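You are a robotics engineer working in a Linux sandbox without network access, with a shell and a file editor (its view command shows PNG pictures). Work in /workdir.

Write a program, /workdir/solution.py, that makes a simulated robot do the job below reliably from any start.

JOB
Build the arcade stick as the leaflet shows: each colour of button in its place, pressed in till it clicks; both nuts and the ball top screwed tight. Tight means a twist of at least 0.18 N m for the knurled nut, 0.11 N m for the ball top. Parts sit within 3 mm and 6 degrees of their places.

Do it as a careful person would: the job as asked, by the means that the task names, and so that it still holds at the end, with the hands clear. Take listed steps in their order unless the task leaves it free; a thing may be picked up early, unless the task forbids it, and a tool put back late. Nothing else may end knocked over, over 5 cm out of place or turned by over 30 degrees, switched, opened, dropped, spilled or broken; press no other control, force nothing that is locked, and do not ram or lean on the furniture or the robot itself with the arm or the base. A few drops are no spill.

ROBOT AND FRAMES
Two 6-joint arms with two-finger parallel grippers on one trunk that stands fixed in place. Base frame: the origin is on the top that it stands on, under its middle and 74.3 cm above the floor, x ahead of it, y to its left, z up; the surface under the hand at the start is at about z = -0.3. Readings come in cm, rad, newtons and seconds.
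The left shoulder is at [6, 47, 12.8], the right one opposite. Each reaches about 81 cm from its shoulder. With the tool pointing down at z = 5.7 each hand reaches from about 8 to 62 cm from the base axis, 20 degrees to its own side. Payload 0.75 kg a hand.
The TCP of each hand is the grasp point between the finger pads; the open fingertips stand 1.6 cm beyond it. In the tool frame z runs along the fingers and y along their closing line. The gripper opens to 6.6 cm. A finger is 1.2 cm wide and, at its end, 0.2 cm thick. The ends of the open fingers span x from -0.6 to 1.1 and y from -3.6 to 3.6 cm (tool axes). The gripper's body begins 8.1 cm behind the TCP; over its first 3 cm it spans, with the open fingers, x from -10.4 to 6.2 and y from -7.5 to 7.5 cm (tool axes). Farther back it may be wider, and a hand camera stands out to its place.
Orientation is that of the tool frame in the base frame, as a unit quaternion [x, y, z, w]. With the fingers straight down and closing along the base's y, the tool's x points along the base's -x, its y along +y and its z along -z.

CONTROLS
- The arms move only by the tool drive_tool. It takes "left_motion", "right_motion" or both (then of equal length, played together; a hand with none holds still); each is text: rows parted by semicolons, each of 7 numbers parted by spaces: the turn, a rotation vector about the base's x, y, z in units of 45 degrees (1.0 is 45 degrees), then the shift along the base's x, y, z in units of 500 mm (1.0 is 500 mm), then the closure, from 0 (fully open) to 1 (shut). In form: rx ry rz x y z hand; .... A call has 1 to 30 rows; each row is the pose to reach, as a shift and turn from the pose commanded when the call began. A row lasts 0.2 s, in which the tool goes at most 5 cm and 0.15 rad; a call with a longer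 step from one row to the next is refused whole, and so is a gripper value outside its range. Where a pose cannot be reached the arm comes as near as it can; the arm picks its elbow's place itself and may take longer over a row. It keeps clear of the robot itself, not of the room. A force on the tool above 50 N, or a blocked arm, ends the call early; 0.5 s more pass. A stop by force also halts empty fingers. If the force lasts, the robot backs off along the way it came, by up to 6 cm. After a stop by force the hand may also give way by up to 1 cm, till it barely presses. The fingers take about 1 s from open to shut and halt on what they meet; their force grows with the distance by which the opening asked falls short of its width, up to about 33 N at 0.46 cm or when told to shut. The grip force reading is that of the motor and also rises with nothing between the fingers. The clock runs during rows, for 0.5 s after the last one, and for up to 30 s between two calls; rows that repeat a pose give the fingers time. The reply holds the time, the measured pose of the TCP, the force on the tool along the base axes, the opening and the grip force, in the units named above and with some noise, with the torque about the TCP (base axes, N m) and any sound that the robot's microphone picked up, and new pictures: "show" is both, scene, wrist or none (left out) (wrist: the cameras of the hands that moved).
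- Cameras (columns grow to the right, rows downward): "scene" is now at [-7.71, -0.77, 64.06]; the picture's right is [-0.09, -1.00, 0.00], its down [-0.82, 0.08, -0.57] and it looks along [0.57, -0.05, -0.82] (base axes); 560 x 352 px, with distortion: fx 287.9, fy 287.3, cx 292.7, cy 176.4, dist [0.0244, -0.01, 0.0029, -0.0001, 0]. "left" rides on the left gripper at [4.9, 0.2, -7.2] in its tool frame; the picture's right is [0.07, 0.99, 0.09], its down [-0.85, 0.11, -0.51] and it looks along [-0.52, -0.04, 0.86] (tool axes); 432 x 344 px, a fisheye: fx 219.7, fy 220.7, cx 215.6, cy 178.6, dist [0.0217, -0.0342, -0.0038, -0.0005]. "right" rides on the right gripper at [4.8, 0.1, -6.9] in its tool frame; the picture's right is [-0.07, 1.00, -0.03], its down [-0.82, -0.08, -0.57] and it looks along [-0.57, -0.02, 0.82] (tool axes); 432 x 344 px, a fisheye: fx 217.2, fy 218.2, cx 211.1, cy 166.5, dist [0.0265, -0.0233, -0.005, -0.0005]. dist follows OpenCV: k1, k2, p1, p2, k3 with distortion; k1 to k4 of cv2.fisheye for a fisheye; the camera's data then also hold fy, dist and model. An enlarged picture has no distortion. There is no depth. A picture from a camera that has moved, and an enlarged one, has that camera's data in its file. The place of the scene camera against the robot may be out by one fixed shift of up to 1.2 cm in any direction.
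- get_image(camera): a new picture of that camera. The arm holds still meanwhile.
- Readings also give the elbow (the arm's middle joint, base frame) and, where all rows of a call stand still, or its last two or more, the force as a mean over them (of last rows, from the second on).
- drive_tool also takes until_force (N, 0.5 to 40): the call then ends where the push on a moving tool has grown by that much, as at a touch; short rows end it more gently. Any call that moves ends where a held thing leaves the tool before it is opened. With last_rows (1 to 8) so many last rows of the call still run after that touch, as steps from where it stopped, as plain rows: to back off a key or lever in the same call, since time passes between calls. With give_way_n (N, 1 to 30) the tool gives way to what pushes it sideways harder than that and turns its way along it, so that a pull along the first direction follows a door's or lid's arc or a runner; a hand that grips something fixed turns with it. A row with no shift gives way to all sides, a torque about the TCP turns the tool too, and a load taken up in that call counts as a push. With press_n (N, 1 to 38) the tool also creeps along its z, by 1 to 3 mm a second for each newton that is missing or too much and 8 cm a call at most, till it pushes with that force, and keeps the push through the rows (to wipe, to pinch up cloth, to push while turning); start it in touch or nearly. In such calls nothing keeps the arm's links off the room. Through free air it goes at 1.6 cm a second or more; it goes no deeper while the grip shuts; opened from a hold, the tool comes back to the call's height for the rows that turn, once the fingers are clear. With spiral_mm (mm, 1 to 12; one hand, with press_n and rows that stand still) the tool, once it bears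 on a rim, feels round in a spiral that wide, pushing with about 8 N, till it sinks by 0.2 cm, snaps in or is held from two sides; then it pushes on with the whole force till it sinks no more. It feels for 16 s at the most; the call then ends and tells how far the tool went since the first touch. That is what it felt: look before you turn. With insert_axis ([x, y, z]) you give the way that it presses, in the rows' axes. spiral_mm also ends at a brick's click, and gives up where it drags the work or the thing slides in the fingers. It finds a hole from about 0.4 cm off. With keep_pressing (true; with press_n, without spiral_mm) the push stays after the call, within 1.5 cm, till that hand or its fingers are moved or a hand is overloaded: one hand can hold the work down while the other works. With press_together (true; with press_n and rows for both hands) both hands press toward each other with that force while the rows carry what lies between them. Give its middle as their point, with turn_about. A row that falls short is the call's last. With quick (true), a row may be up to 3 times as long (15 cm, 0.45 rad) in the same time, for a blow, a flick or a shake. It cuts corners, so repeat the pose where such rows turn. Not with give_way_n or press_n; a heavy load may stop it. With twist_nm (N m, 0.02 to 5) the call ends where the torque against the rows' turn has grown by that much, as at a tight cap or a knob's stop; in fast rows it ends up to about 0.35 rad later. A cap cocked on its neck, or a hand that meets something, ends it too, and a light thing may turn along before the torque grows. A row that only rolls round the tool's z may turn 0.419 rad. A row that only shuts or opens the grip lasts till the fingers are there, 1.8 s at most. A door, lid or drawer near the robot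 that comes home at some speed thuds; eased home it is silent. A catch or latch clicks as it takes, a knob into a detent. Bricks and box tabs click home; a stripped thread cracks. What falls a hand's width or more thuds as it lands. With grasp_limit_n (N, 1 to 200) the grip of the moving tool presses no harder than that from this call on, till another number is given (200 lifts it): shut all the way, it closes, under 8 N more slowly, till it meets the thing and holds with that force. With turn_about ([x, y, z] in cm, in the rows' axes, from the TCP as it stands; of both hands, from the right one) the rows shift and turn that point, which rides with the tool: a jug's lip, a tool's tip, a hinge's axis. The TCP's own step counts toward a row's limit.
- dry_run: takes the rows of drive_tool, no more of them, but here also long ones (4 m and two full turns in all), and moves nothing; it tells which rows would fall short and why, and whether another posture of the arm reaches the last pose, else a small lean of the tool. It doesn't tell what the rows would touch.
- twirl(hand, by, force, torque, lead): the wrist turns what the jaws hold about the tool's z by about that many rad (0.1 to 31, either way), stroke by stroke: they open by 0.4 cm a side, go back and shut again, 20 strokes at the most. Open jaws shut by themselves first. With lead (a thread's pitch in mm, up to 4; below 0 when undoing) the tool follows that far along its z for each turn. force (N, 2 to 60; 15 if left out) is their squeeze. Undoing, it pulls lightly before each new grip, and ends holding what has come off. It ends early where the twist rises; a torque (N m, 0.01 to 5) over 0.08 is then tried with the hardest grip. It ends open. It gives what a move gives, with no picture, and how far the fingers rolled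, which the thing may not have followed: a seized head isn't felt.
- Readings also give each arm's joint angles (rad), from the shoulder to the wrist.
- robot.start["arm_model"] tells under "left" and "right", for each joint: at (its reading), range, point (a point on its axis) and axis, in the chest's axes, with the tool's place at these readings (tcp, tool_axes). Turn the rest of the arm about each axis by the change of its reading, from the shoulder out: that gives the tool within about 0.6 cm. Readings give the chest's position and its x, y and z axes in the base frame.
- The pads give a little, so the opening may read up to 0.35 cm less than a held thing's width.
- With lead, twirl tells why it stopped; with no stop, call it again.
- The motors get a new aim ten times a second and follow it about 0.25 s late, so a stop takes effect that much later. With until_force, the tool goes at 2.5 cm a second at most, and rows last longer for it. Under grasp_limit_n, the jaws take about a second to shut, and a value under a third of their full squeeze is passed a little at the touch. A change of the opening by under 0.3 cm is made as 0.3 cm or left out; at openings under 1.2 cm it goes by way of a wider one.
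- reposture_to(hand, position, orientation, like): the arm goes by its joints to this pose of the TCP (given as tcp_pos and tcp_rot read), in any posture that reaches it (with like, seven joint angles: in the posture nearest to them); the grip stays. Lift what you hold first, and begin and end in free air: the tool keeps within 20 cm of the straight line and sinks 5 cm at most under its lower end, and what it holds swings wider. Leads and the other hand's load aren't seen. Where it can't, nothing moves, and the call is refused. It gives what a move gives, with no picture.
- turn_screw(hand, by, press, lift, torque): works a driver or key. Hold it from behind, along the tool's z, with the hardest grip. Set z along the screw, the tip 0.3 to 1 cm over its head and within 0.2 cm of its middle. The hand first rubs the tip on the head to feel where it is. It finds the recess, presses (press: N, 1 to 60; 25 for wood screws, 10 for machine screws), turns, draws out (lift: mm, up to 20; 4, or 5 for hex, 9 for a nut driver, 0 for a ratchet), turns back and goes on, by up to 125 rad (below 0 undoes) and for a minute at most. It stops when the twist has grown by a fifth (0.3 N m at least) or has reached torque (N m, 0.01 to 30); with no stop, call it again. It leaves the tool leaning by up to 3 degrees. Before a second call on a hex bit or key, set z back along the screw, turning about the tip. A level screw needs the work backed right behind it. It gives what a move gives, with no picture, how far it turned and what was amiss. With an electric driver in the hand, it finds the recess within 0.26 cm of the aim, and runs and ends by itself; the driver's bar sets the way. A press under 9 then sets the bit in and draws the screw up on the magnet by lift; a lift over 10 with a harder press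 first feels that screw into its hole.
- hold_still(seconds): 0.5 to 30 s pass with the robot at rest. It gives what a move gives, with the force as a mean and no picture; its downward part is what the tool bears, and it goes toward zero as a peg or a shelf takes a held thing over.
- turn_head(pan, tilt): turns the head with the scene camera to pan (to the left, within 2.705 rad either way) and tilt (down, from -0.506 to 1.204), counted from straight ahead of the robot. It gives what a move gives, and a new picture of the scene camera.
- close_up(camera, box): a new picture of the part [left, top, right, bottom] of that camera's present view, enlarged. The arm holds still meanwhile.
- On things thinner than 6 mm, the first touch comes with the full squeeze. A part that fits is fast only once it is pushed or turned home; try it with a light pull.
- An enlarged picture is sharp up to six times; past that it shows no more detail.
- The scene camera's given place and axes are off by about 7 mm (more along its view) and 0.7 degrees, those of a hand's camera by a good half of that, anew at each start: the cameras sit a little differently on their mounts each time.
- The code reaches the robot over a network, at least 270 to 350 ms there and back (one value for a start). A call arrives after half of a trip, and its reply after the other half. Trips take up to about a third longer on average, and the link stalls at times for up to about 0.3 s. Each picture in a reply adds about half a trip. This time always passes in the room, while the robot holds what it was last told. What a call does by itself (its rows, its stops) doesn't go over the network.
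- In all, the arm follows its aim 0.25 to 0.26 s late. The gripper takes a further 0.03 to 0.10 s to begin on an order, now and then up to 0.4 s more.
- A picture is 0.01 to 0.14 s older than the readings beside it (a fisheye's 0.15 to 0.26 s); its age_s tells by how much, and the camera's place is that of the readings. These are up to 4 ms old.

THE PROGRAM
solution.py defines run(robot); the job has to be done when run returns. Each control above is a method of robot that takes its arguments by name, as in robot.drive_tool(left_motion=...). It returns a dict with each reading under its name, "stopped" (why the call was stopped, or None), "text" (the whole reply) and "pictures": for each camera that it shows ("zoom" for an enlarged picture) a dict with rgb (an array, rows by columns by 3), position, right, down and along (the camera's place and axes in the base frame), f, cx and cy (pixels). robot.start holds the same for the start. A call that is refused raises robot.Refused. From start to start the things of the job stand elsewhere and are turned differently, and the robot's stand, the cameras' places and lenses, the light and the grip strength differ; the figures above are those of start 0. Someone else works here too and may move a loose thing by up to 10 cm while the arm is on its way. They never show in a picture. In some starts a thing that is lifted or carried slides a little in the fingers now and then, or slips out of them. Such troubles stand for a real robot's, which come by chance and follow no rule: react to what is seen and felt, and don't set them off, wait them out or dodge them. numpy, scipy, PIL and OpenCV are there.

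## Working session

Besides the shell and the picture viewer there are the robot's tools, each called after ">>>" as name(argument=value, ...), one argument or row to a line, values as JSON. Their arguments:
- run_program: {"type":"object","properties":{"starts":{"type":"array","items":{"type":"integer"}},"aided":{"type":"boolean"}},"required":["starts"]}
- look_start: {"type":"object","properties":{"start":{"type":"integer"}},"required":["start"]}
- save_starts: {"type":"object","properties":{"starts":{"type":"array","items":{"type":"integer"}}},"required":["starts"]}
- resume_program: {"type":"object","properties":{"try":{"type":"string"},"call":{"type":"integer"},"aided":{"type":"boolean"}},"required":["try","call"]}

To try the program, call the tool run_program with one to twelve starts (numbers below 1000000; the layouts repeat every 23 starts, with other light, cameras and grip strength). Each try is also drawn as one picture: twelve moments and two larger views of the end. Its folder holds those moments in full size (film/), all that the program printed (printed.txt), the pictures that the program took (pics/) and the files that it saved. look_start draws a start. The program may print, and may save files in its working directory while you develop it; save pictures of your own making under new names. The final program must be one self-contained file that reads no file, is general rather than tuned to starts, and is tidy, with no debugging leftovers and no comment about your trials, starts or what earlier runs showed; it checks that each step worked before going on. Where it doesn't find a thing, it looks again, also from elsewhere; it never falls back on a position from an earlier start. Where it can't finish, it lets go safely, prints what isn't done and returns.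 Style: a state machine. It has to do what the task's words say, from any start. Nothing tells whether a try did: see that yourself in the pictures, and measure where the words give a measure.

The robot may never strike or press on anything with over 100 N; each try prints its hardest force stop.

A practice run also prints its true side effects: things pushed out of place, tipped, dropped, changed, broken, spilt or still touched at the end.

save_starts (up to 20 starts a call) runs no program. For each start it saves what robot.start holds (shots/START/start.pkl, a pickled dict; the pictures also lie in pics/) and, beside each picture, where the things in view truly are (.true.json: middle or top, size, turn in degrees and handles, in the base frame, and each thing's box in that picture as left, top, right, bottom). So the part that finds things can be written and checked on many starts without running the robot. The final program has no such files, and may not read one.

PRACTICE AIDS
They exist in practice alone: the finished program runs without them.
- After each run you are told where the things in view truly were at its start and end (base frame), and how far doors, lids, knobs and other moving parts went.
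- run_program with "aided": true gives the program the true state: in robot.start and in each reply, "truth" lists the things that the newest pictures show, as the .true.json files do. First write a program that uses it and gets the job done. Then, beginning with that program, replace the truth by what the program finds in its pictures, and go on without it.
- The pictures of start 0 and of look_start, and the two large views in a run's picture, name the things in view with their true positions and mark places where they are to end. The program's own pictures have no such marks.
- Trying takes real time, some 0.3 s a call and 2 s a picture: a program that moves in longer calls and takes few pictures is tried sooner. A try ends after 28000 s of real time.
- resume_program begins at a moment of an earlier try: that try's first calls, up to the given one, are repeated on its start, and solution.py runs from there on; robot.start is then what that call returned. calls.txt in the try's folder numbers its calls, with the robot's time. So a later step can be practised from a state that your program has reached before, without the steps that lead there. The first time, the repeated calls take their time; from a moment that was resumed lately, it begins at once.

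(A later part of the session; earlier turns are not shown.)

```bash
cd /workdir; cat src/62_handling.py src/70_job.py
```

```text
# --------------------------------------------------------------------------
# Handling one part, from the table to its seat
# --------------------------------------------------------------------------

# Where a part that catches is tried next, along and across the arm.
PROBES = ((0.0, 0.0), (0.15, 0.0), (-0.15, 0.12), (0.0, -0.24), (-0.15, 0.12))
# How far under a ledge a part must seem to be, to be surely past it; a thread stops it sooner.
SURE_DEPTH, DEPTH_TO_THREAD = 0.75, {NUT: 0.4, BALL: 0.22}
PRESS_FORCES = (12.0, 22.0, 29.0, 35.0)


class Handling:
    """Carries out a plan. While the part is held, grip is its pose in the tool's frame."""

    def __init__(self, bench, plan):
        self.bench, self.plan = bench, plan
        self.arm, self.part, self.step, self.kind = plan.arm, plan.part, plan.step, plan.part.kind
        self.width = self.kind.width * bench.scale
        self.grip = None
        self.amends, self.tries = np.zeros(3), 0

    @property
    def holding(self):
        return self.grip is not None and self.arm.closure == 1 and self.arm.opening > 0.4 * self.width

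    @property
    def held(self):
        return self.arm.tool @ self.grip

    def at_height(self, frame, height):
        """A pose of the part slid along the camera's line of sight, on which a picture tells least."""
        sight = carry(frame, Z * self.part.shape.height / 2) - carry(self.arm.tool, self.arm.mount[:3, 3])
        return shifted(frame, sight / sight[2] * (height - frame[2, 3]))

    def hover(self):
        lift = hover_lift(self.part, self.bench.scale)
        self.arm.open_to(FULL_OPENING)
        travel(self.arm, shifted(self.plan.source @ self.plan.hold, Z * lift), self.bench.obstacles())

    def approach(self):
        """Hovers over the part and looks at it. Tells whether it still lies as planned."""
        arm, part, plan = self.arm, self.part, self.plan
        self.hover()
        seen = self.bench.sight_part(arm.look(part.middle, 0.65), part, plan.source)
        if seen is None:
            self.bench.forget(part)
            return False
        frame = self.kind.facing_like(seen.frame, plan.source)
        if frame[2, 3] < self.bench.table + 0.9:
            frame = self.at_height(frame, self.bench.table)
        moved = step_between(plan.source, frame)
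        part.frame = plan.source = frame
        return length(moved[:2]) < 1.2 and abs(moved[5]) < 0.25

    def take(self, floor):
        """Grips and lifts the part; the fingertips go no lower than the floor."""
        arm, part, plan = self.arm, self.part, self.plan
        goal = plan.source @ plan.hold
        on_floor = lowest_tip(goal) < floor
        goal = shifted(goal, Z * max(floor + 0.1 - lowest_tip(goal), 0))
        clear = carry(plan.source, Z * part.shape.height)[2] + 0.4 - lowest_tip(goal)
        opening = min(self.width + 1.4, FULL_OPENING)
        arm.open_to(opening)
        settle(arm, shifted(goal, Z * clear), min(0.25, (opening - self.width) / 4), 0.3)
        settle(arm, goal, 0.15, 0.1 if part.shape.height < 1.6 and not on_floor else 0.2, tries=4)
        if on_floor:
            touch_down(arm)
        grip = inverse(arm.tool) @ plan.source
        arm.grip(0)
        if abs(arm.opening + 0.15 - self.width) > 0.4:
            raise Setback(f"the fingers did not close on the {self.kind.name}")
        self.grip = shifted(grip, -Y * grip[1, 3])
        self.bench.loose.remove(part)
        rise(arm, goal[2, 3] + hover_lift(part, self.bench.scale))
        self.sight_held(arm.look(carry(self.held, Z), 0.6), trust=0)

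    def sight_held(self, view, trust=0.15):
        """Finds how the part sits in the fingers; trust is the start that the known grip has over a new one."""
        if not self.holding:
            raise Setback(f"the {self.kind.name} has left the fingers")
        shape, twist = self.part.shape, 0.01 if self.kind.period else 1e-4
        kept = refine(view, shape, self.held, (0.01, 0.01, 0.01, 0.002, 0.002, twist / 5), reaches=(2, 2))
        fit = track(view, shape, self.held, (0.2, 0.1, 0.15, 0.015, 0.02, twist), 0.6)
        if fit.support < kept.support + trust * (1 - kept.support) / 0.4:
            fit = kept
        if fit.support < 0.55:
            fit = self.search_held(view, fit, (0.8, 0.15, 0.4, 0.1, 0.1, twist))
        held = self.at_height(fit.frame, self.held[2, 3]) if self.kind is BALL else fit.frame
        self.grip = inverse(self.arm.tool) @ held
        if tilt_of(self.plan.hold @ self.grip) > 0.25:
            raise Unhandy(f"the {self.kind.name} has tipped in the fingers")
        return fit

    def search_held(self, view, fit, spread):
        """A fit where the part may have slid or tipped to, if that is much better than the one given."""
        shape, paints = self.part.shape, paint_map(view)

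        def merit(other):
            return other.support * paint_shares(view, paints, shape, other.frame)[self.part.paint]

        middle = pose(Z * 0.7 * shape.height)
        tips = [0.5 * turn(Z * way) @ X for way in np.arange(8) * math.pi / 4] if self.kind in BUTTONS else []
        starts = [self.held] + [self.held @ middle @ pose(rotation=turn(tip)) @ inverse(middle) for tip in tips]
        best = max((track(view, shape, start, spread, 1.6) for start in starts), key=merit)
        return best if merit(best) > merit(fit) + 0.15 else fit

    def sight(self):
        """Finds the part and the case in one picture, so that the camera's errors cancel out."""
        view = self.arm.look(carry(self.arm.tool, [-0.5, 0, 2.5]), 0.72)
        self.sight_held(view)
        self.bench.sight_case(view, [(self.part.shape, self.held)])

    def carry_to(self, goal):
        hull = carry(self.grip, np.vstack([piece.hull()[::4] for piece in self.part.shape.solids]))
        travel(self.arm, goal, self.bench.obstacles(), np.c_[hull, np.zeros(len(hull))])

    def seat(self, height):
        """The pose that the part is to have when its foot is at a height over the panel."""
        return self.kind.facing_like(shifted(self.bench.seat(self.step, height), self.amends), self.plan.target)

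    def tool_at(self, height):
        return self.seat(height) @ inverse(self.grip)

    def offset(self):
        """What the part lacks to stand over its seat (x, y, yaw), and the height of its foot."""
        held = self.held
        height = (inverse(self.seat(0)) @ held)[2, 3] / self.bench.scale
        seat = self.seat(height)
        yaw = yaw_of(inverse(held) @ seat) if self.kind.period else 0.0
        return np.r_[(seat - held)[:2, 3], yaw], height

    def insert(self):
        """Brings the part down into its seat as far as the fingers allow."""
        arm, step = self.arm, self.step
        self.tries += 1
        self.carry_to(self.tool_at(step.entry + HOVER))
        self.sight()
        if step.entry not in step.ledges:
            settle(arm, self.tool_at(step.entry + 0.4), 0.15, 0.3)
        for ledge in step.ledges:
            if self.offset()[1] > ledge + 0.7:
                settle(arm, self.tool_at(ledge + 0.4), 0.2, 0.2, tries=3)
                self.sight()
            if self.kind is GATE:
                self.centre_over(ledge, tries=20)
                return
            if self.kind is BALL:
                self.sound(ledge)
            self.centre_over(ledge, tries=4)
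            self.feel_past(ledge)
        if self.kind in TWISTS:
            self.catch_thread()
        else:
            arm.move(self.tool_at(lowest_held(step)), 0.6, touching=True)

    def centre_over(self, ledge, tries):
        """Brings the part to rest right over its seat, with its foot all but down at a ledge."""
        for attempt in range(tries):
            miss, height = self.offset()
            centred = length(miss * [1, 1, self.part.shape.core]) < 0.04 + 0.002 * attempt
            if height < ledge + (0.12 if centred else -0.12):
                return
            self.arm.sink(self.held[:3, 3], miss, DIP * np.clip((height - ledge - 0.08) / 0.3, 0, 1), touching=False)

    def sound(self, ledge):
        """Touches a ledge with the part's foot, beside its bore, to learn the ledge's height exactly."""
        aside = 0.45 * self.arm.tool[:3, 1]
        settle(self.arm, shifted(self.tool_at(ledge + 0.4), aside), 0.1, 0.15)
        touch_down(self.arm)
        self.amend(ledge)
        self.arm.move(shifted(self.arm.tool, 0.4 * Z), 0.4)
        settle(self.arm, self.tool_at(ledge + 0.4), 0.2, 0.2, tries=3)

    def feel_past(self, ledge):
        """Lets the part sink past a ledge, and sways it while it rests there."""
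        stalls = 0
        for _ in range(30):
            miss, height = self.offset()
            if height < ledge - DEPTH_TO_THREAD.get(self.kind, SURE_DEPTH):
                return
            sway = 0.05 * min(stalls, 4) if stalls > 1 else 0.0
            self.arm.sink(self.held[:3, 3], miss, DIP * min(1 + 0.3 * stalls, 2), sway)
            stalls = stalls + 1 if self.offset()[1] > height - 0.08 else 0
            if stalls == 3:
                self.amend(ledge)
            if stalls == 6:
                break
        self.amends += turn(Z * self.arm.bearing(self.held[:3, 3]))[:, :2] @ PROBES[(self.tries - 1) % len(PROBES)]
        raise Setback(f"the {self.kind.name} catches on its way in")

    def amend(self, ledge):
        """Corrects the seat's place by the height at which the part has come to rest on a ledge."""
        error = (self.held - self.at_height(self.held, self.seat(ledge)[2, 3]))[:3, 3]
        self.amends += error * min(1, 0.5 / max(length(error), 1e-6))

    def catch_thread(self):
        """Lets the part sink onto its thread, and turns it till it holds."""
        touch_down(self.arm)
        lean = max(math.pi - tilt_of(self.arm.tool), 0.06)
        angle = min(HARMLESS_LEAN / lean, 2.85 - self.arm.rolled)
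        for _ in range(3):
            if abs(self.arm.twist) < 0.2:
                self.arm.roll(angle / 3, 0.2, keep_aim=True)

    def free_height(self):
        """A height of the TCP at which the part in the hand is clear of its seat."""
        over_seat = self.tool_at(self.step.entry + HOVER)[2, 3] if self.step else 0.0
        return max(self.arm.tool[2, 3] + 1.5, over_seat)

    def let_go(self, height):
        """Opens the fingers, and lifts the TCP to a height."""
        self.arm.grip(self.width + 0.8)
        self.grip = None
        rise(self.arm, height)

    def leave_seat(self):
        self.let_go(self.tool_at(self.step.entry + HOVER)[2, 3])
        self.amends = np.zeros(3)

    def set_down(self):
        """Stands the part on the table."""
        hold = inverse(self.grip)
        goal = (plan_setting_down(self.bench, self.arm, self.part, hold) if self.step else self.plan.target) @ hold
        goal = shifted(goal, Z * max(self.bench.table - lowest_tip(goal), 0))
        self.carry_to(shifted(goal, 2 * Z))
        settle(self.arm, shifted(goal, 0.5 * Z), 0.4, 0.2)
        self.arm.move(shifted(goal, -0.15 * Z), 0.3, touching=True)
        held = self.held
        self.part.frame = upright([*held[:2, 3], self.bench.table], yaw_of(held))
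        self.bench.loose.append(self.part)
        self.let_go(goal[2, 3] + hover_lift(self.part, self.bench.scale))

    def press(self):
        """Presses the button with the shut fingers, harder and harder, till it clicks."""
        arm, clicks = self.arm, self.arm.link.clicks
        tool = self.seat(self.step.home) @ self.plan.hold
        tip = np.array([0.22 - 0.5 * np.clip(tool[2, 0] / 0.08, -1, 1), 0.0, FINGERTIP])
        cap = carry(self.seat(self.step.home + 0.2), Z * self.part.shape.height)
        touch = pose(cap - tool[:3, :3] @ tip, tool)
        arm.grip(0)
        if length(step_between(arm.tool, tool)[3:]) > 0.15:
            travel(arm, shifted(touch, 2.0 * Z), self.bench.obstacles())
        settle(arm, shifted(touch, 0.4 * Z), 0.2, 0.2)
        arm.move(shifted(touch, -0.2 * Z), 0.3, touching=True)
        for force in PRESS_FORCES:
            if arm.link.clicks == clicks:
                arm.push(carry(arm.tool, tip), force)
        rise(arm, touch[2, 3] + 2.0)
        arm.grip(FULL_OPENING)

    def look_from(self, roll):
        """Takes the empty hand over the seat, turned by an angle."""
        seat, obstacles = self.bench.seat(self.step, self.step.entry)[:3, 3], self.bench.obstacles()
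        tool = viewpoint(self.arm, seat, 1.0, 0.0, seat[2] + 6.5, roll, obstacles)
        if tool is not None:
            self.arm.open_to(FULL_OPENING)
            travel(self.arm, tool, obstacles)

    def sight_seated(self):
        """The pose in which the part stands at its seat, or None if it is not there."""
        self.arm.grip(FULL_OPENING)
        view = self.arm.look(self.seat(self.step.home)[:3, 3], 0.72)
        self.bench.sight_case(view)
        seat = self.seat(self.step.home)
        spread = (0.08, 0.08, 0.3, 0.02, 0.02, 0.02 if self.kind.period else 1e-4)
        fit = max((refine(view, self.part.shape, shifted(seat, Z * height), spread)
                   for height in np.arange(-0.2, self.step.entry - self.step.home + 0.3, 0.2)),
                  key=lambda fit: fit.support)
        return fit.frame if fit.support > 0.45 else None


def lowest_tip(tool):
    return carry(tool, Fingers.BODY[:2])[:, 2].min()
# --------------------------------------------------------------------------
# The state machine
# --------------------------------------------------------------------------

# Where a hand looks at the case from: back from it, aside, height and roll.
CALIBRATION_VIEWS = ((20, 0, 24, 0), (6, -9, 21, 1.5), (9, 0, 14, 0), (6, 9, 21, -1.5), (14, 0, 31, 0), (27, 0, 16, 0))
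TILES = [np.array([x, y, 0.0]) for y in (-48, -24, 0, 24, 48) for x in (8, 32, 56)]
PANEL_LEVEL = 4.8
MOST_SETBACKS, MOST_PRESSES = 9, 5
# How far over its home a part may seem to stand when it has been let go.
MOST_PROUD = {SMALL_BUTTON: 1.2, LARGE_BUTTON: 1.2, NUT: 1.05, BALL: 1.05}


class State(enum.Enum):
    FIND_CASE = "find_case"
    READ_LEAFLET = "read_leaflet"
    CALIBRATE = "calibrate"
    SURVEY = "survey"
    CHOOSE = "choose"
    SEARCH = "search"
    GRASP = "grasp"
    SET_DOWN = "set_down"
    INSERT = "insert"
    SCREW = "screw"
    CHECK = "check"
    PRESS = "press"
    RESEAT = "reseat"
    FIND_CASE_AGAIN = "find_case_again"
    RECOVER = "recover"
    FINISH = "finish"


class Job:
    """Each state has the method that its value names, which returns the next state."""

    def __init__(self, robot):
        self.link = Link(robot)
        self.arms = [Arm(self.link, side) for side in ("left", "right")]
        self.head = Head(self.link)
        self.bench = self.first_sight = self.leaflet = self.handling = self.failed = None
        self.steps = self.last_seen = None
        self.setbacks = self.searches = self.doubts = self.presses = self.clicks = 0
        self.tight, self.undone = False, []

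    def run(self):
        state = State.FIND_CASE
        while state is not None:
            try:
                state = getattr(self, state.value)()
            except Setback as setback:
                print(f"{state.name}: {setback}")
                self.setbacks += 1
                if state is not State.RECOVER:
                    self.failed = state, setback
                state = State.RECOVER
            if state and self.setbacks > MOST_SETBACKS:
                state = State.FINISH

    def nearest_arm(self, point):
        return min(self.arms, key=lambda arm: length(point - arm.foot))

    def park_all(self, but=None):
        for arm in self.arms:
            if arm is not but:
                park(arm, self.bench.obstacles() if self.bench else [])

    def spot_case(self, level):
        """A picture of the head's camera, the case's fit in it, and the size that goes with this level of its panel."""
        self.park_all()
        guess, scale = guess_case(self.head.turn((0.0, 0.4, -0.4)[self.setbacks % 3], 1.03), level)
        view = self.head.look(carry(guess, CASE_BODY.scaled(1.15 * scale).pieces[0].hull()))
        fit = search_case(view, PANEL.scaled(scale), guess, 2.0)
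        if fit.support < 0.4:
            raise Setback("the case is not to be seen")
        return view, fit, scale

    def find_case(self):
        view, fit, scale = self.spot_case(PANEL_LEVEL)
        seen = inverse(view.pose) @ fit.frame
        self.first_sight = view, pose(seen[:3, 3] / scale, seen)
        farther = (PANEL_LEVEL - view.eye[2]) / (fit.frame[2, 3] - view.eye[2])
        case = upright(view.eye + (fit.frame[:3, 3] - view.eye) * farther, yaw_of(fit.frame))
        self.bench = Bench(self.arms, case, scale * farther)
        return State.READ_LEAFLET

    def read_leaflet(self):
        case = [(self.bench.body, self.bench.case)]
        for pan, tilt in ((0.0, 0.8), (0.55, 0.8), (-0.55, 0.8), (0.0, 0.5)):
            whole = self.head.turn(pan, tilt)
            cover_all(whole, case)
            for outline in blue_patches(whole, 60)[:4]:
                view = self.head.zoom(outline, 1.6)
                cover_all(view, case)
                paints, corners = read_drawing(view) or (None, None)
                if paints is None:
                    continue
                sheet, misfit = locate_sheet(view, corners, self.bench.table)
                if misfit < 5:
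                    self.steps, self.leaflet = steps_for(paints), (view, corners)
                    self.bench.fixtures.append(sheet)
                    return State.CALIBRATE
        raise Setback("the leaflet is not to be seen")

    def calibrate(self):
        calibration = Calibration(self.arms, self.bench.case, self.bench.scale)
        obstacles = self.bench.obstacles() + [(TABLE_TOP, pose(8 * Z))]
        for arm in self.arms:
            self.park_all(but=arm)
            calibration.sight_fingers(arm)
            sightings = 0
            for place in CALIBRATION_VIEWS:
                target = carry(calibration.case, 3 * X)
                tool = viewpoint(arm, target, *place, obstacles)
                if tool is not None:
                    posture = arm.chain.reach(tool)
                    arm.follow(arm.swing(arm.posture, posture) + [posture] * 2)
                    sightings += calibration.sight_case(arm, arm.look(target, 0.6))
            if sightings < 3:
                raise Setback(f"the {arm.side} hand does not see the case")
        if calibration.weed() > 2:
            raise Setback("the case has moved while the hands looked at it")
        view, seen = self.first_sight
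        self.head.correct(view, calibration.case @ inverse(pose(seen[:3, 3] * calibration.scale, seen)))
        self.bench = Bench(self.arms, calibration.case, calibration.scale)
        view, corners = self.leaflet
        self.bench.fixtures.append(locate_sheet(self.head.place(view), corners, self.bench.table)[0])
        return State.SURVEY

    def look_over(self, tiles):
        """Looks at squares of the table with the head, and then closely at what is new in them."""
        bench = self.bench
        self.park_all()
        for tile in tiles:
            view = self.head.look(tile + grid((-16, 19), (-17, 17), (bench.table,), 0)[:, :3])
            for part in bench.find(view, tile + grid((-8, 0, 8), (-8, 0, 8), (0,), 0)[:, :3], 4.5):
                if not bench.knows(part):
                    half = part.shape.radius + 3
                    view = self.head.look(part.middle + grid((-half, half), (-half, half), (-2, 4), 0)[:, :3])
                    bench.note(bench.find(view, [part.spot], 1.5))

    def look_closely(self, spots):
        """Looks with the hands at spots of the table, till the part that is missing turns up."""
        bench = self.bench
        for spot in spots:
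            arm = self.nearest_arm(spot)
            tool = viewpoint(arm, spot, min(2, length(spot - arm.foot) - 24), 0, 18, 0, bench.obstacles())
            if tool is None or self.candidates():
                continue
            self.park_all(but=arm)
            arm.open_to(FULL_OPENING)
            travel(arm, tool, bench.obstacles())
            seen = bench.find(arm.look(spot, 0.55), spot + grid((-4, 4), (-4, 4), (0,), 0)[:, :3], 4.5)
            bench.note(seen, outdating=True)

    def spots_by_promise(self):
        """All spots of the table: first those that the head cannot see, or near where the part was lost."""
        bench, eye = self.bench, self.head.whole.eye
        solid = bench.fixtures + [(bench.body, bench.case)]

        def remoteness(spot):
            hidden = clearance((np.linspace(spot, eye, 40), np.zeros(40)), solid) < 3.0
            return (25.0 if self.last_seen is None else length((spot - self.last_seen)[:2])) + 15.0 * (not hidden)

        spots = grid(np.arange(0.0, 61, 10), np.arange(-50.0, 51, 10), (bench.table,), 0)[:, :3]
        return sorted((spot for spot in spots if clearance((spot[None] + 2.5 * Z, np.zeros(1)), solid) > -2), key=remoteness)

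    def survey(self):
        self.look_over(TILES)
        self.setbacks = 0
        return State.CHOOSE

    def candidates(self):
        return [part for part in self.bench.loose if self.steps[0].takes(part)]

    def surplus(self):
        """Parts of which more were seen than the kit has, so that some of them are something else."""
        return [part for part in self.bench.loose if sum(step.takes(part) for step in self.steps)
                < sum((other.kind, other.paint) == (part.kind, part.paint) for other in self.bench.loose)]

    def choose(self):
        if not self.steps:
            return State.FINISH
        bench, step, parts = self.bench, self.steps[0], self.candidates()
        if not parts:
            return State.SEARCH
        parts = sorted(parts, key=lambda part: -part.merit)[:sum(other.takes(parts[0]) for other in self.steps)]
        plan = cheapest(plan_fitting(bench, self.arms, part, step) for part in parts)
        if plan is None or plan.cost > 4 * RELAY_COST:
            plan = cheapest([plan, *(plan_relay(bench, self.arms, part, step) for part in parts)])
        if plan is None:
            self.lose(parts[0], parts[0].spot)
            raise Setback(f"no hand can bring the {step} to its place")
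        self.handling = Handling(bench, plan)
        return State.GRASP

    def lose(self, part, near):
        """Gives up what was known about a part's place."""
        self.bench.forget(part)
        self.last_seen, self.searches = near * [1, 1, 0], 0

    def search(self):
        """Looks for the part that is missing, each time in another way."""
        self.searches += 1
        if self.searches == 1:
            self.look_over([] if self.last_seen is None else [self.last_seen])
        elif self.searches == 2:
            self.look_closely([part.spot for part in self.surplus()] + self.spots_by_promise()[:8])
        elif self.searches == 3:
            self.look_over(TILES)
        elif self.searches == 4:
            self.look_closely(self.spots_by_promise()[8:])
        else:
            print(f"The {self.steps[0]} is not to be found.")
            return State.FINISH
        return State.CHOOSE

    def grasp(self):
        handling = self.handling
        self.park_all(but=handling.arm)
        self.last_seen, self.searches = handling.part.spot * [1, 1, 0], 0
        if not handling.approach():
            raise Setback(f"the {self.steps[0]} is not where it was")
        handling.take(self.bench.table)
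        return State.INSERT if handling.step else State.SET_DOWN

    def set_down(self):
        self.handling.set_down()
        return State.CHOOSE

    def insert(self):
        self.handling.insert()
        self.bench.fitted.append(self.steps[0])
        self.handling.leave_seat()
        return State.CHECK

    def check(self):
        """Makes sure that the part is in its seat, and that it has clicked or is tight if it has to."""
        handling, step = self.handling, self.steps[0]
        if step.kind in BUTTONS and self.link.clicks > self.clicks:
            return self.step_done()
        frame = handling.sight_seated()
        proud = math.inf if frame is None else step_between(self.bench.seat(step), frame)[2]
        if proud > self.most_proud():
            return self.doubt(frame)
        if step.kind in BUTTONS:
            return State.PRESS
        return State.SCREW if step.kind in TWISTS and not self.tight else self.step_done()

    def most_proud(self):
        """How far over its home the part may seem to stand."""
        if self.tight and self.steps[0].turned < SURE_TURN:
            return 0.25
        return 0.6 if self.presses > 1 else MOST_PROUD.get(self.steps[0].kind, 0.3)

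    def doubt(self, frame):
        """Looks from other sides at a part that does not seem to be in its seat, before that is believed."""
        handling, step = self.handling, self.steps[0]
        self.doubts += 1
        if self.doubts % 3:
            handling.look_from(1.2 * (-1) ** self.doubts)
            return State.CHECK
        if self.tight:
            self.tight = False
            raise Setback(f"the {step} binds before it is down")
        if frame is not None:
            handling.part.frame = handling.plan.source = frame
            return State.RESEAT
        self.bench.fitted.remove(step)
        self.lose(handling.part, self.bench.seat(step)[:3, 3])
        raise Setback(f"the {step} is not in its seat")

    def press(self):
        self.presses += 1
        self.handling.press()
        if self.link.clicks > self.clicks:
            return self.step_done()
        if self.presses < MOST_PRESSES:
            raise Setback(f"the {self.steps[0]} did not click")
        self.undone.append(f"{self.steps[0]} (in its place, but it did not click)")
        return self.step_done()

    def screw(self):
        arm = self.handling.arm = self.nearest_arm(self.bench.seat(self.steps[0])[:3, 3])
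        self.park_all(but=arm)
        Screwing(self.bench, arm, self.steps[0]).run()
        self.tight = True
        return State.CHECK

    def reseat(self):
        """Takes up again a part that has stuck on its way in."""
        self.setbacks += 1
        self.bench.fitted.remove(self.steps[0])
        self.bench.loose.append(self.handling.part)
        self.handling.hover()
        self.handling.take(self.bench.case[2, 3] + lowest_floor(self.steps[0]) * self.bench.scale)
        return State.INSERT

    def step_done(self):
        self.steps.pop(0)
        self.setbacks = self.searches = self.doubts = self.presses = 0
        self.clicks, self.tight, self.last_seen = self.link.clicks, False, None
        return State.CHOOSE

    def recover(self):
        """Gets the hand clear after a setback, and decides where to take the work up again."""
        handling, (state, setback) = self.handling, self.failed
        if state in (State.FIND_CASE, State.READ_LEAFLET, State.CALIBRATE):
            return State.FIND_CASE
        if state in (State.SURVEY, State.CHOOSE, State.SEARCH, State.FIND_CASE_AGAIN):
            return state
        arm = handling.arm
        if handling.holding:
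            rise(arm, handling.free_height())
        else:
            if handling.grip is not None:
                self.lose(handling.part, arm.tool[:3, 3])
            if state is State.GRASP:
                arm.bad_stances.append(handling.plan.source @ handling.plan.hold)
            handling.let_go(arm.tool[2, 3] + 3.0)
        return State.FIND_CASE_AGAIN if isinstance(setback, CaseLost) else self.resume()

    def resume(self):
        handling = self.handling
        if handling.holding:
            if handling.step and handling.tries < len(PROBES) and not isinstance(self.failed[1], Unhandy):
                return State.INSERT
            handling.arm.bad_stances.append(handling.plan.target @ handling.plan.hold)
            return State.SET_DOWN
        if self.steps[0] in self.bench.fitted:
            handling.look_from(0.0)
            return State.CHECK
        return State.CHOOSE if handling.part in self.bench.loose else State.SEARCH

    def find_case_again(self):
        """Finds the case with the head after the hand has lost sight of it."""
        bench = self.bench
        view, fit, _ = self.spot_case(bench.case[2, 3])
        bench.case = upright(view.on_level(view.project(fit.frame[:3, 3]), bench.case[2, 3]), yaw_of(fit.frame))
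        return self.resume()

    def finish(self):
        try:
            if self.handling and self.handling.holding:
                rise(self.handling.arm, self.handling.free_height())
                self.handling.set_down()
            elif self.handling:
                self.handling.let_go(self.handling.arm.tool[2, 3])
            self.park_all()
        except Setback as setback:
            print(f"The hands stay where they are: {setback}")
        if self.steps is None:
            print("Not done: the whole build.")
        elif self.undone or self.steps:
            print("Not done:", ", ".join(map(str, self.undone + self.steps)))
        else:
            print("The arcade stick is built.")


def run(robot):
    Job(robot).run()
```

```bash
cd /workdir; cat src/00_head.py src/24_fitting.py src/26_kit.py src/50_bench.py src/52_planning.py
```

```text
"""Builds the arcade stick that the leaflet shows."""

import enum
import itertools
import math
import re
from dataclasses import dataclass

import cv2
import numpy as np
from scipy import ndimage
from scipy.optimize import least_squares, linear_sum_assignment
from scipy.spatial.transform import Rotation
# --------------------------------------------------------------------------
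# Fitting a shape's edges to a picture
# --------------------------------------------------------------------------

WARMTH = np.array([0.6, 0.4, -0.7], np.float32)
PROFILE_STEP = 0.5


@dataclass
class Fit:
    """A fitted pose, and how well the picture bears it out."""

    frame: np.ndarray
    support: float  # the share of its edge points that lie on edges of the picture
    least_support: float  # the same among the edges of the slant that fares worst
    count: int
    information: np.ndarray


def outline_in(view, shape, frame):
    """The edge points that the picture shows: places, pixels, normals and stripe marks."""
    to_camera = inverse(view.pose) @ frame
    points, along, stripe = shape.edges(inverse(to_camera)[:3, 3])
    pixels = view.project_local(carry(to_camera, points))
    tangents = unit(view.project_local(carry(to_camera, points + 0.01 * along)) - pixels)
    return points, pixels, tangents[:, ::-1] * [1, -1], stripe


def edge_offsets(view, pixels, normals, stripe, reach, pixels_per_cm):
    """How far along each normal the picture's edge lies, and how clear it is (0 to 1)."""
    offsets = np.arange(-reach - 6, reach + 6.01, PROFILE_STEP)
    grid = pixels[:, None] + normals[:, None] * offsets[None, :, None]
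    sideways = (normals[:, ::-1] * [1, -1])[:, None] * min(1.5, 0.07 * pixels_per_cm)
    profile = (view.sample(grid - sideways) + view.sample(grid) + view.sample(grid + sideways)) / 3
    slope = ndimage.gaussian_filter1d(profile, 0.8 / PROFILE_STEP, axis=1, order=1) / PROFILE_STEP
    strength = np.linalg.norm(slope, axis=2)
    if stripe.any():
        width = np.clip(0.08 * pixels_per_cm, 0.9, 3.0) / PROFILE_STEP
        warm = profile[stripe] @ WARMTH
        strength[stripe] = (ndimage.gaussian_filter1d(warm, width, axis=1)
                            - ndimage.gaussian_filter1d(warm, 1.8 * width, axis=1))
    before, here, after = strength[:, :-2], strength[:, 1:-1], strength[:, 2:]
    offsets = offsets[1:-1]
    peak = (here > before) & (here >= after) & (here > view.grain) & (np.abs(offsets) <= reach)
    merit = np.where(peak, np.sqrt(np.abs(here)) * np.exp(-(offsets / reach) ** 2), 0.0)
    rows, best = np.arange(len(pixels)), merit.argmax(1)
    a, b, c = before[rows, best], here[rows, best], after[rows, best]
    fine = np.clip(0.5 * (a - c) / np.minimum(a - 2 * b + c, -1e-6), -1, 1)
    floor = ndimage.minimum_filter1d(here, int(8 / PROFILE_STEP) + 1, axis=1)[rows, best]
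    clarity = np.clip((b - floor) / (1.2 * view.grain) - 0.5, 0, 1) * peak[rows, best]
    return offsets[best] + PROFILE_STEP * fine, clarity


def refine(view, shape, frame, spread, prior=None, reaches=(5, 4, 3, 2, 2)):
    """Draws the shape onto the picture's edges; spread is the doubt about the prior pose."""
    prior = frame if prior is None else prior
    stiffness = np.diag(1 / np.asarray(spread, float) ** 2)
    for reach in reaches:
        points, pixels, normals, stripe = outline_in(view, shape, frame)
        shown = view.shows(pixels)
        if shown.sum() < 12:
            return Fit(frame, 0.0, 0.0, 0, np.zeros((6, 6)))
        points, pixels, normals = points[shown], pixels[shown], normals[shown]
        scale = view.pixels_per_cm(carry(frame, points.mean(0)))
        miss, clarity = edge_offsets(view, pixels, normals, stripe[shown], reach, scale)
        moved = [view.project(carry(nudged(frame, step), points)) for step in 1e-4 * np.eye(6)]
        jacobian = ((np.array(moved) - pixels) * normals).sum(2).T / 1e-4
        away, step = step_between(prior, frame), np.zeros(6)
        for width in (0.6, 0.4, 0.3):
            weight = 2 * clarity / (1 + ((miss - jacobian @ step) / (width * reach)) ** 2) ** 2
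            information = jacobian.T @ (jacobian * weight[:, None])
            step = np.linalg.solve(information + stiffness, jacobian.T @ (weight * miss) - stiffness @ away)
        frame = nudged(frame, step)
    tolerance = max(0.9, 0.035 * scale)
    borne = clarity * (np.abs(miss - jacobian @ step) < tolerance)
    slants = np.cos(np.arctan2(*normals.T) - np.arange(6)[:, None] * math.pi / 6) ** 4 + 1e-6
    least = (slants @ borne / slants.sum(1)).min()
    return Fit(frame, float(borne.mean()), float(least), int(borne.sum()), information)


def likely_poses(view, shape, frame, reach, keep, anywhere=False):
    """Where, slid on its foot by up to a reach, the shape best fits an enlarged picture: merits and poses."""
    points, pixels, normals, stripe = outline_in(view, shape, frame)
    shown = np.flatnonzero(view.shows(pixels) | anywhere)
    if len(shown) < 12:
        return []
    shown = shown[::len(shown) // 160 + 1]
    scale = view.pixels_per_cm(carry(frame, points[shown].mean(0)))
    stride = 1 if reach * scale < 12 else 2 if reach * scale < 36 else 3
    count = int(reach * scale / stride) + 1
    steps = np.arange(-count, count + 1) * stride / scale
    shifts = np.stack(np.meshgrid(steps, steps, 0.0), -1).reshape(-1, 3)
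    to_camera = inverse(view.pose) @ frame
    x, y, depth = (carry(to_camera, points[shown]).T[:, None].astype(np.float32, order="C")
                   + (to_camera[:3, :3] @ shifts.T)[..., None].astype(np.float32))
    gain = np.float32(view.focal[0]) / np.maximum(depth, 0.05)
    columns = np.clip(x * gain + float(view.centre[0] + 0.5), 0, view.width - 1).astype(int)
    rows = np.clip(y * gain + float(view.centre[1] + 0.5), 0, view.height - 1).astype(int)
    slant = np.arctan2(normals[shown, 1], normals[shown, 0])
    layers = np.where(stripe[shown], EDGE_LAYERS, np.rint(slant / math.pi * EDGE_LAYERS) % EDGE_LAYERS)
    merit = view.edge_maps(stride)[layers.astype(int), rows, columns].mean(1).reshape(len(steps), -1)
    peaks = np.flatnonzero(merit == ndimage.maximum_filter(merit, 5))
    peaks = peaks[np.argsort(-merit.flat[peaks])[:keep]]
    return [(float(merit.flat[i]), frame @ pose(shifts[i])) for i in peaks]


def track(view, shape, frame, spread, reach):
    """Finds the shape near where it is expected."""
    starts = [frame] + [start for _, start in likely_poses(view, shape, frame, reach, 2)]
    return max((refine(view, shape, start, spread, frame) for start in starts), key=lambda fit: fit.support)
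# --------------------------------------------------------------------------
# The kit at its nominal size; the case's frame lies in the middle of its panel
# --------------------------------------------------------------------------

UPPER_ROW = [(-1.8, 0.8), (2.8, 2.0), (7.4, 2.0), (12.0, 1.2)]
SMALL_HOLES = [(7.4, 6.9), (12.0, 6.9)]
LARGE_HOLES = UPPER_ROW + [(x, y - 4.7) for x, y in UPPER_ROW]
WELL = (-10.0, -0.8)
STUDS = [(-10.0, 4.4), (-10.0, -6.0)]
CASE_HEIGHT = 5.2
STUD_HEIGHT = 1.8

PANEL = Shape(Prism((16.0, 9.5), 0, 0, corner=0.6, solid=False),
              Prism(2.59, 0, 0, corner=0.02, at=WELL, solid=False),
              Prism((5.0, 1.1), 0, 0, corner=0.02, at=(-0.5, 7.1), solid=False),
              *(Prism(1.57, 0, 0, at=at, solid=False, stripe=True) for at in SMALL_HOLES),
              *(Prism(1.87, 0, 0, at=at, solid=False, stripe=True) for at in LARGE_HOLES))
CASE_BODY = Shape(Prism((16.0, 9.5), -CASE_HEIGHT, 0, corner=0.6))
CASE_OPENINGS = Shape(Prism(2.59, -1, 0, corner=0.02, at=WELL),
                      *(Prism(1.5, -1, 0, at=at) for at in SMALL_HOLES),
                      *(Prism(1.8, -1, 0, at=at) for at in LARGE_HOLES))


@dataclass(frozen=True, eq=False)
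class Kind:
    """A sort of part. Its frame lies in the middle of its foot."""

    name: str
    shape: Shape
    paints: tuple
    width: float  # between the fingers that hold it
    tips: float  # height of their tips over its foot
    period: float = 0.0  # the turn after which it looks the same; 0 if it is round
    skews: tuple = (0.0,)  # turns against the part at which the fingers can take it

    def facing_like(self, frame, model):
        """Of the poses in which a part looks as in this one, the one that is turned most like the model."""
        yaw = yaw_of(inverse(frame) @ model)
        return nudged(frame, (0, 0, 0, 0, 0, yaw - wrap(yaw, self.period) if self.period else yaw))


def button_shape(body):
    return Shape(Prism(body, 0.25, 2.0), Prism(body + 0.28, 2.0, 2.36), Prism(body - 0.11, 2.36, 2.87))


SMALL_BUTTON = Kind("small button", button_shape(1.12), ("orange", "blue"), 2.8, 1.3)
LARGE_BUTTON = Kind("large button", button_shape(1.42), ("red", "yellow", "green", "plain"), 3.4, 1.3)
STICK = Kind("joystick unit",
             Shape(Prism(2.54, 0, 2.48, corner=0.32), Prism(0.45, 2.48, 7.3), Prism(0.29, 7.3, 8.28)),
             ("plain",), 5.05, 1.3, math.pi / 2)
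GATE = Kind("square gate", Shape(Prism(2.5, 0.03, 0.77, corner=0.32), Prism(0.75, 0, 0.78, corner=0.02, solid=False)),
            ("yellow",), 5.0, 0.3, math.pi / 2)
PLATE = Kind("mounting plate",
             Shape(Prism((2.89, 6.68), 0.04, 0.46, corner=0.62), Prism(0.79, 0, 0.47, solid=False),
                   *(Prism(0.37, 0, 0.47, at=(0, y), solid=False) for y in (5.2, -5.2))),
             ("plain",), 5.8, -0.3, math.pi, (math.pi / 2,))
NUT = Kind("knurled nut", Shape(Prism(1.22, 0.45, 1.3), Prism(1.13, 1.4, 1.4), Prism(0.33, 0, 1.41, solid=False)),
           ("plain",), 2.45, 0.3)
WASHER = Kind("dust washer", Shape(Prism(1.89, 0, 0.3), Prism(0.5, 0, 0.3, solid=False)), ("red",), 3.75, -0.3)
SLEEVE = Kind("shaft sleeve", Shape(Prism(0.74, 0, 3.0), Prism(0.49, 0, 3.0, solid=False)), ("black",), 1.48, 1.0)
BALL = Kind("ball top", Shape(Sphere(1.72, 1.55)), ("red",), 3.44, 0.6)
BUTTONS = (SMALL_BUTTON, LARGE_BUTTON)
KINDS = (*BUTTONS, STICK, GATE, PLATE, NUT, WASHER, SLEEVE, BALL)

# The twists that count as tight, in N m.
TWISTS = {NUT: 0.18, BALL: 0.11}

# Heights over the table at which a part's foot may lie: two parts come on a wooden rest.
LEVELS = {PLATE: (1.6, 0.0), WASHER: (1.4, 0.0)}

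WELL_DEPTH = 3.4
SHAFT_TOP, SHAFT_SHOULDER = 8.3 - WELL_DEPTH, 7.3 - WELL_DEPTH


@dataclass(eq=False)
class Step:
    """A part's place in the case. Heights are those of its foot over the panel."""

    kind: Kind
    paint: str
    place: tuple
    entry: float  # from here on the way leads straight down
    ledges: tuple  # here it can catch on the way
    home: float
    turned: float = 0.0  # how far the part has been screwed on

    def takes(self, part):
        return (part.kind, part.paint) == (self.kind, self.paint)

    def __str__(self):
        paint = self.paint.replace("plain", "white") + " " if self.kind in BUTTONS else ""
        return f"{paint}{self.kind.name}"


def steps_for(paints):
    """The leaflet's steps in their order, given the paints of its ten buttons."""
    kinds = [SMALL_BUTTON] * len(SMALL_HOLES) + [LARGE_BUTTON] * len(LARGE_HOLES)
    return [*(Step(*button, 0.0, (0.0,), -2.0) for button in zip(kinds, paints, SMALL_HOLES + LARGE_HOLES)),
            Step(STICK, "plain", WELL, 0.0, (0.0,), -WELL_DEPTH),
            Step(GATE, "yellow", WELL, SHAFT_TOP, (0.0,), -0.85),
            Step(PLATE, "plain", WELL, SHAFT_TOP, (STUD_HEIGHT,), 0.0),
            *(Step(NUT, "plain", stud, STUD_HEIGHT, (STUD_HEIGHT,), 0.5) for stud in STUDS),
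            Step(WASHER, "red", WELL, SHAFT_TOP, (SHAFT_TOP, SHAFT_SHOULDER), 0.5),
            Step(SLEEVE, "black", WELL, SHAFT_TOP, (SHAFT_TOP, SHAFT_SHOULDER), 0.8),
            Step(BALL, "red", WELL, SHAFT_TOP, (SHAFT_TOP,), SHAFT_SHOULDER)]
# --------------------------------------------------------------------------
# What is known about the things on the table
# --------------------------------------------------------------------------

TABLE_TOP = Shape(Prism(200.0, -5.0, 0.0))


class CaseLost(Setback):
    """A hand's camera does not show the case where it was."""


class Bench:
    """The case, the leaflet and the parts, as they were last seen."""

    def __init__(self, arms, case, scale):
        self.case, self.scale = case, scale
        self.table = case[2, 3] - CASE_HEIGHT * scale
        self.panel, self.body = PANEL.scaled(scale), CASE_BODY.scaled(scale)
        self.studs = Shape(*(Prism(0.3, 0, STUD_HEIGHT, at=stud) for stud in STUDS)).scaled(scale)
        self.shapes = {kind: kind.shape.scaled(scale) for kind in KINDS}
        self.fixtures = TRUNK + [(ARM_BASE, pose(arm.foot)) for arm in arms]
        self.loose, self.fitted, self.missed = [], [], []

    def seat(self, step, height=None):
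        """The pose of a step's part when it is home, or at another height over the panel."""
        return self.case @ pose(np.r_[step.place, step.home if height is None else height] * self.scale)

    def fitted_parts(self, except_at=None):
        return [(self.shapes[step.kind], self.seat(step)) for step in self.fitted if step.place != except_at]

    def obstacles(self, part=None, step=None):
        """All that is in a hand's way, but for the part that it takes and the seat that it fills."""
        things = [(other.shape, other.frame) for other in self.loose if other is not part]
        things += self.fixtures + [(TABLE_TOP, pose(Z * (self.table - 1.5)))]
        if step is None:
            return things + self.fitted_parts() + [(self.body, self.case), (self.studs, self.case)]
        return things + self.fitted_parts(step.place) + [(self.body, shifted(self.case, -1.5 * Z))]

    def find(self, view, spots, reach):
        """The loose parts that a picture shows near some spots."""
        cover_all(view, self.fixtures + self.fitted_parts() + [(self.studs, self.case)])
        view.cover(carry(self.case, self.body.pieces[0].ring(0)))
        spots = np.c_[np.array(spots)[:, :2], np.full(len(spots), self.table)]
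        parts = find_parts(view, self.shapes, self.table, self.scale, spots, reach)
        solid = self.fixtures + [(self.body, self.case)]
        return distinct(part for part in parts
                        if clearance((part.middle[None], np.array([part.shape.core])), solid) > -0.8)

    def knows(self, part):
        return any(part.same_as(known) for known in self.loose)

    def forget(self, part):
        """Gives up a part's place. What is seen there again counts for less."""
        self.loose = [other for other in self.loose if other is not part]
        self.missed.append(part)

    def note(self, parts, outdating=False):
        """Adds parts that were seen. Those from a better view outdate what was known at their spots."""
        for part in parts:
            part.merit *= 0.85 ** sum(part.same_as(other) for other in self.missed)
        better = [part for part in parts if outdating and part.merit > 0.65]
        kept = [old for old in self.loose if all(length((old.spot - new.spot)[:2]) > 2 for new in better)]
        self.loose = distinct(kept + [part for part in parts if part.merit > 0.45])

    def sight_part(self, view, part, frame):
        """A loose part as a picture shows it near a pose, or None."""
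        cover_all(view, self.fixtures)
        view.cover(carry(self.case, self.body.pieces[0].ring(0)))
        paints, fit = paint_map(view), track(view, part.shape, frame, lying_doubt(part.kind, 1.5, 0.3), 2.0)
        seen = [judge(view, paints, part.kind, part.shape, fit.frame)]
        if seen[0].merit < 0.75:
            seen += find_parts(view, {part.kind: part.shape}, self.table, self.scale, [frame[:3, 3]], 2.5)
        return max((other for other in seen if other.merit > 0.5 and other.paint == part.paint),
                   key=lambda other: other.merit, default=None)

    def landmarks(self):
        """The panel, with the studs, and with the shaft and the plate once they are in."""
        pieces = [*self.panel.pieces, *self.studs.pieces]
        for step in self.fitted:
            if step.kind in (STICK, PLATE):
                foot = np.r_[step.place, step.home] * self.scale
                pieces += [piece.moved(foot) for piece in self.shapes[step.kind].solids if piece.top + foot[2] > 0]
        return Shape(*pieces)

    def sight_case(self, view, covers=()):
        """Brings the case's pose in line with a picture of a hand's camera."""
        clear, landmarks = view.clear.copy(), self.landmarks()
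        cover_all(view, [(self.shapes[step.kind], self.seat(step)) for step in self.fitted
                         if step.kind not in (STICK, GATE, PLATE)] + list(covers))
        fit = track(view, landmarks, self.case, (0.5, 0.5, 0.3, 0.005, 0.005, 0.02), 0.8)
        if fit.support < 0.55:
            fit = search_case(view, landmarks, self.case, 4.0)
        if fit.support < 0.5 or fit.count < 20:
            raise CaseLost("the case is not where it was")
        self.case = refine(view, self.panel, fit.frame, (0.07, 0.07, 0.02, 0.001, 0.001, 0.008), reaches=(4, 3, 2)).frame
        view.clear = clear
        return fit


def cover_all(view, things):
    for shape, frame in things:
        for piece in shape.solids:
            view.cover(carry(frame, piece.hull()))
# --------------------------------------------------------------------------
# Planning grips and routes
# --------------------------------------------------------------------------

LEANS = (0.0, 0.08, 0.16, -0.16, 0.26, -0.26, 0.38, -0.38, 0.52)
# A grip is a lean, and how far short of a part's middle the fingers stay. Short grips only serve
# to fetch a part from close by the robot's body.
FITTING_GRIPS = [(lean, 0.0) for lean in LEANS]
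FETCHING_GRIPS = FITTING_GRIPS + [(-0.52, 0.0), *itertools.product((-0.38, -0.52, -0.66), (0.35, 0.7))]
LEAN_COST, RELAY_COST = 8.0, 4.0
GRIP_DEPTH = 0.8
# After three quarters of a turn the fingers close across their last line, and so centre the hand both ways.
FULL_STROKE = 1.5 * math.pi
HARMLESS_LEAN = 0.09
LONGEST_REACH = 70.0
HOVER = 1.3
DESCENT = 3.5  # after so long a way straight down, the joints stick in a way that can be foreseen


@dataclass
class Carry:
    """A plan to take a part from one pose to another; hold is the tool's pose in the part's frame."""

    cost: float
    arm: Arm
    part: Part
    hold: np.ndarray
    source: np.ndarray
    target: np.ndarray
    step: Step = None


def hold_for(kind, scale, lean, skew=0.0, short=0.0):
    """The tool's pose in the frame of a part that it holds, leaning about the fingers' closing line."""
    rotation = turn(-Y * lean) @ DOWN
    height = kind.tips * scale + GRIP_DEPTH * math.cos(lean) + 0.6 * abs(math.sin(lean))
    return upright(Z * height, skew) @ pose(X * short - rotation @ Z * (FINGERTIP - GRIP_DEPTH), rotation)


def stance_cost(arm, tool, lift, fingers, obstacles):
    """How awkward it is to bring the tool down to a pose from some way above it."""
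    high = arm.chain.reach(shifted(tool, Z * lift))
    low = None if high is None else arm.chain.reach(tool)
    if low is None:
        return math.inf
    room = min(clearance(arm_balls(arm, posture, fingers), obstacles) for posture in (low, (low + high) / 2))
    spare = leeway(arm, low)
    if room < 0.1 or spare < -GUARD_DOUBT / 2:
        return math.inf
    failures = sum(length(step_between(tool, bad) * [0.5, 0.5, 0.5, 5, 5, 3]) < 1 for bad in arm.bad_stances)
    unsteadiness = 1 / math.sin(high[2] / 2)
    return (2.0 * max(1.5 - room, 0) ** 2 + 2.0 * max(GUARD_DOUBT + 0.5 - spare, 0) ** 2
            + 1.5 * max(unsteadiness - 2.0, 0) ** 1.5 + 0.15 * low[5] ** 2 + 4.0 * failures)


def best_stance(arm, kind, frame, hold, lift, opening, obstacles):
    """The cost and the pose of the handiest among a part's poses that look the same."""
    fingers = finger_balls(min(opening, FULL_OPENING))
    first = 0.0 if kind.period else arm.bearing(frame[:3, 3]) - yaw_of(frame)
    frames = [nudged(frame, (0, 0, 0, 0, 0, first + yaw)) for yaw in np.arange(0, 6.28, kind.period or math.pi / 8)]
    stances = sorted(((stance_cost(arm, turned @ hold, lift, fingers, obstacles), turned) for turned in frames),
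                     key=lambda stance: stance[0])
    for cost, turned in stances[:3]:
        if cost == math.inf:
            break
        tool = turned @ hold
        if leeway(arm, arm.chain.reach(tool)) > GUARD_DOUBT + 1.0 or arm.admits(tool, lift + DESCENT):
            return cost, turned
    return math.inf, None


def hover_lift(part, scale):
    """How far over its grip on a part the hand stops to look at it."""
    return part.shape.height - part.kind.tips * scale + 2.2


def plan_carry(bench, arm, part, target, step=None, source=None):
    """The best way for one arm to take a part to its seat, or to a pose on the table, or None."""
    kind, best = part.kind, None
    source = part.frame if source is None else source
    if max(length((frame[:3, 3] - arm.chain.shoulder)[:2]) for frame in (source, target)) > LONGEST_REACH:
        return None
    width = kind.width * bench.scale
    drop = 2.0 if step is None else (step.entry + HOVER - lowest_held(step)) * bench.scale + 0.1
    at_source, at_target = bench.obstacles(part), bench.obstacles(part, step)
    for (lean, short), skew in itertools.product(FITTING_GRIPS if step else FETCHING_GRIPS, kind.skews):
        cost = LEAN_COST * (abs(lean) + short) + abs(skew)
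        if best and cost > best.cost:
            continue
        hold = hold_for(kind, bench.scale, lean, skew, short)
        put_cost, put = best_stance(arm, kind, target, hold, drop, width + 0.8, at_target)
        if put_cost == math.inf:
            continue
        take_cost, take = best_stance(arm, kind, source, hold, hover_lift(part, bench.scale), width + 1.4, at_source)
        cost += put_cost + take_cost
        if cost < (best.cost if best else math.inf):
            best = Carry(cost, arm, part, hold, take, put, step)
    return best


def lowest_floor(step):
    """The height over the panel of what lies round a part's seat."""
    return 0.5 if step.home > 0.4 else 0.0


def lowest_held(step):
    """The least height of a part's foot over the panel at which the fingers still have room."""
    return max(step.home, lowest_floor(step) - step.kind.tips + 0.1)


def plan_fitting(bench, arms, part, step, source=None):
    target = bench.seat(step, lowest_held(step))
    return cheapest(plan_carry(bench, arm, part, target, step, source) for arm in arms)


def free_spots(bench, part, near):
    """Poses on the table with room all round for a part, the nearest to a point first."""
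    obstacles = [thing for thing in bench.obstacles(part) if thing[0] is not TABLE_TOP]
    spots = grid(np.arange(6.0, 50, 3), np.arange(-36.0, 37, 3), (bench.table,), 0)[:, :3]
    room = np.array([clearance((spot[None] + Z, np.array([part.shape.radius])), obstacles) for spot in spots])
    costs = np.linalg.norm((spots - near)[:, :2], axis=1) - 4 * room
    return [upright(spots[i]) for i in np.argsort(costs) if room[i] > 1.5]


def plan_relay(bench, arms, part, step):
    """The best way to put a part on a spot from which an arm can take it on to its seat, or None."""
    givers = [arm for arm in arms if plan_carry(bench, arm, part, part.frame)]
    nearby = part.spot + 12 * unit(30 * X - part.spot)
    spots = free_spots(bench, part, nearby)[:9:3] + free_spots(bench, part, 18 * X)[:30:3] if givers else []
    plans = []
    for spot, yaw in itertools.product(spots, np.arange(0, part.kind.period or 0.1, math.pi / 4)):
        target = nudged(spot, (0, 0, 0, 0, 0, yaw))
        onward = plan_fitting(bench, arms, part, step, source=target)
        plan = onward and cheapest(plan_carry(bench, arm, part, target) for arm in givers)
        if plan:
            plan.cost += RELAY_COST + onward.cost
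            plans.append(plan)
            if onward.cost < 2.5:
                break
    return cheapest(plans)


def plan_setting_down(bench, arm, part, hold):
    """A pose on the table for a part that is in the hand."""
    for spot in free_spots(bench, part, arm.tool[:3, 3] + 15 * unit(arm.foot - arm.tool[:3, 3]))[::2]:
        put = best_stance(arm, part.kind, spot, hold, 2.0, FULL_OPENING, bench.obstacles())[1]
        if put is not None and length(spot[:3, 3] - arm.foot) > 22:
            return put
    raise Setback(f"there is no room to put the {part.kind.name} down")


def plan_turning(bench, arm, step):
    """The angle of the strokes in which an arm can screw a part, and the tool's pose where they begin."""
    foot = bench.seat(step, step.home + 0.1)[:3, 3]
    lift = bench.shapes[step.kind].height - step.kind.tips * bench.scale + 1.5
    for lean in np.arange(0, max(LEANS), 0.02):
        tool = upright(foot, arm.bearing(foot)) @ hold_for(step.kind, bench.scale, lean)
        if arm.chain.reach(shifted(tool, Z * lift + 0.3 * unit(foot - arm.foot))) is not None:
            stroke = FULL_STROKE if lean < HARMLESS_LEAN else 2 * math.asin(HARMLESS_LEAN / lean)
            return stroke, nudged(tool, (0, 0, 0, 0, 0, -stroke / 2)), lift
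    raise Unhandy(f"no hand can turn the {step}")


def cheapest(plans):
    return min(filter(None, plans), key=lambda plan: plan.cost, default=None)


def raised(arm, posture, height, drawn_in):
    """The tool's pose at a height over a posture, as far out as the arm easily reaches there."""
    tool = arm.chain.forward(posture)
    inward = (arm.chain.shoulder - tool[:3, 3]) * [1, 1, 0]
    for back in np.arange(min(drawn_in, max(length(inward) - 28, 0)), 30):
        goal = shifted(tool, Z * max(height - tool[2, 3], 0) + unit(inward) * back)
        joints = arm.chain.solve(goal, posture)
        if joints is not None and joints[2] >= min(posture[2], 0.5) - 0.01:
            return goal
    raise Setback("the hand cannot be raised")


def route(arm, goal, load, obstacles):
    """Postures that take the tool up, over all obstacles, and down to a pose."""
    start, end = arm.posture, arm.chain.reach(goal)
    if end is None:
        raise Unhandy("a pose is out of reach")

    def room(postures):
        return min(clearance(arm_balls(arm, posture, load), obstacles) for posture in postures)

    best = (-math.inf, None)
    for height, drawn_in in ((7, 0), (10, 0), (13, 0), (17, 0), (21, 0), (21, 10), (27, 20)):
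        up = arm.line(start, raised(arm, start, height, drawn_in))
        over = arm.chain.solve(raised(arm, end, max(height, goal[2, 3] + DESCENT), drawn_in), end)
        across = arm.swing(up[-1], over) + [over]
        down = arm.line(over, goal)
        margin = min(room(across) - 2.2, room(up) - min(room([start]), 1.0) + 0.3,
                     room(down) - min(room([end]), 1.0) + 0.3)
        best = max(best, (margin, up + across + down), key=lambda option: option[0])
        if margin > 0:
            break
    if best[0] < -1.2:
        raise Setback("there is no free way for the hand")
    return best[1]
```

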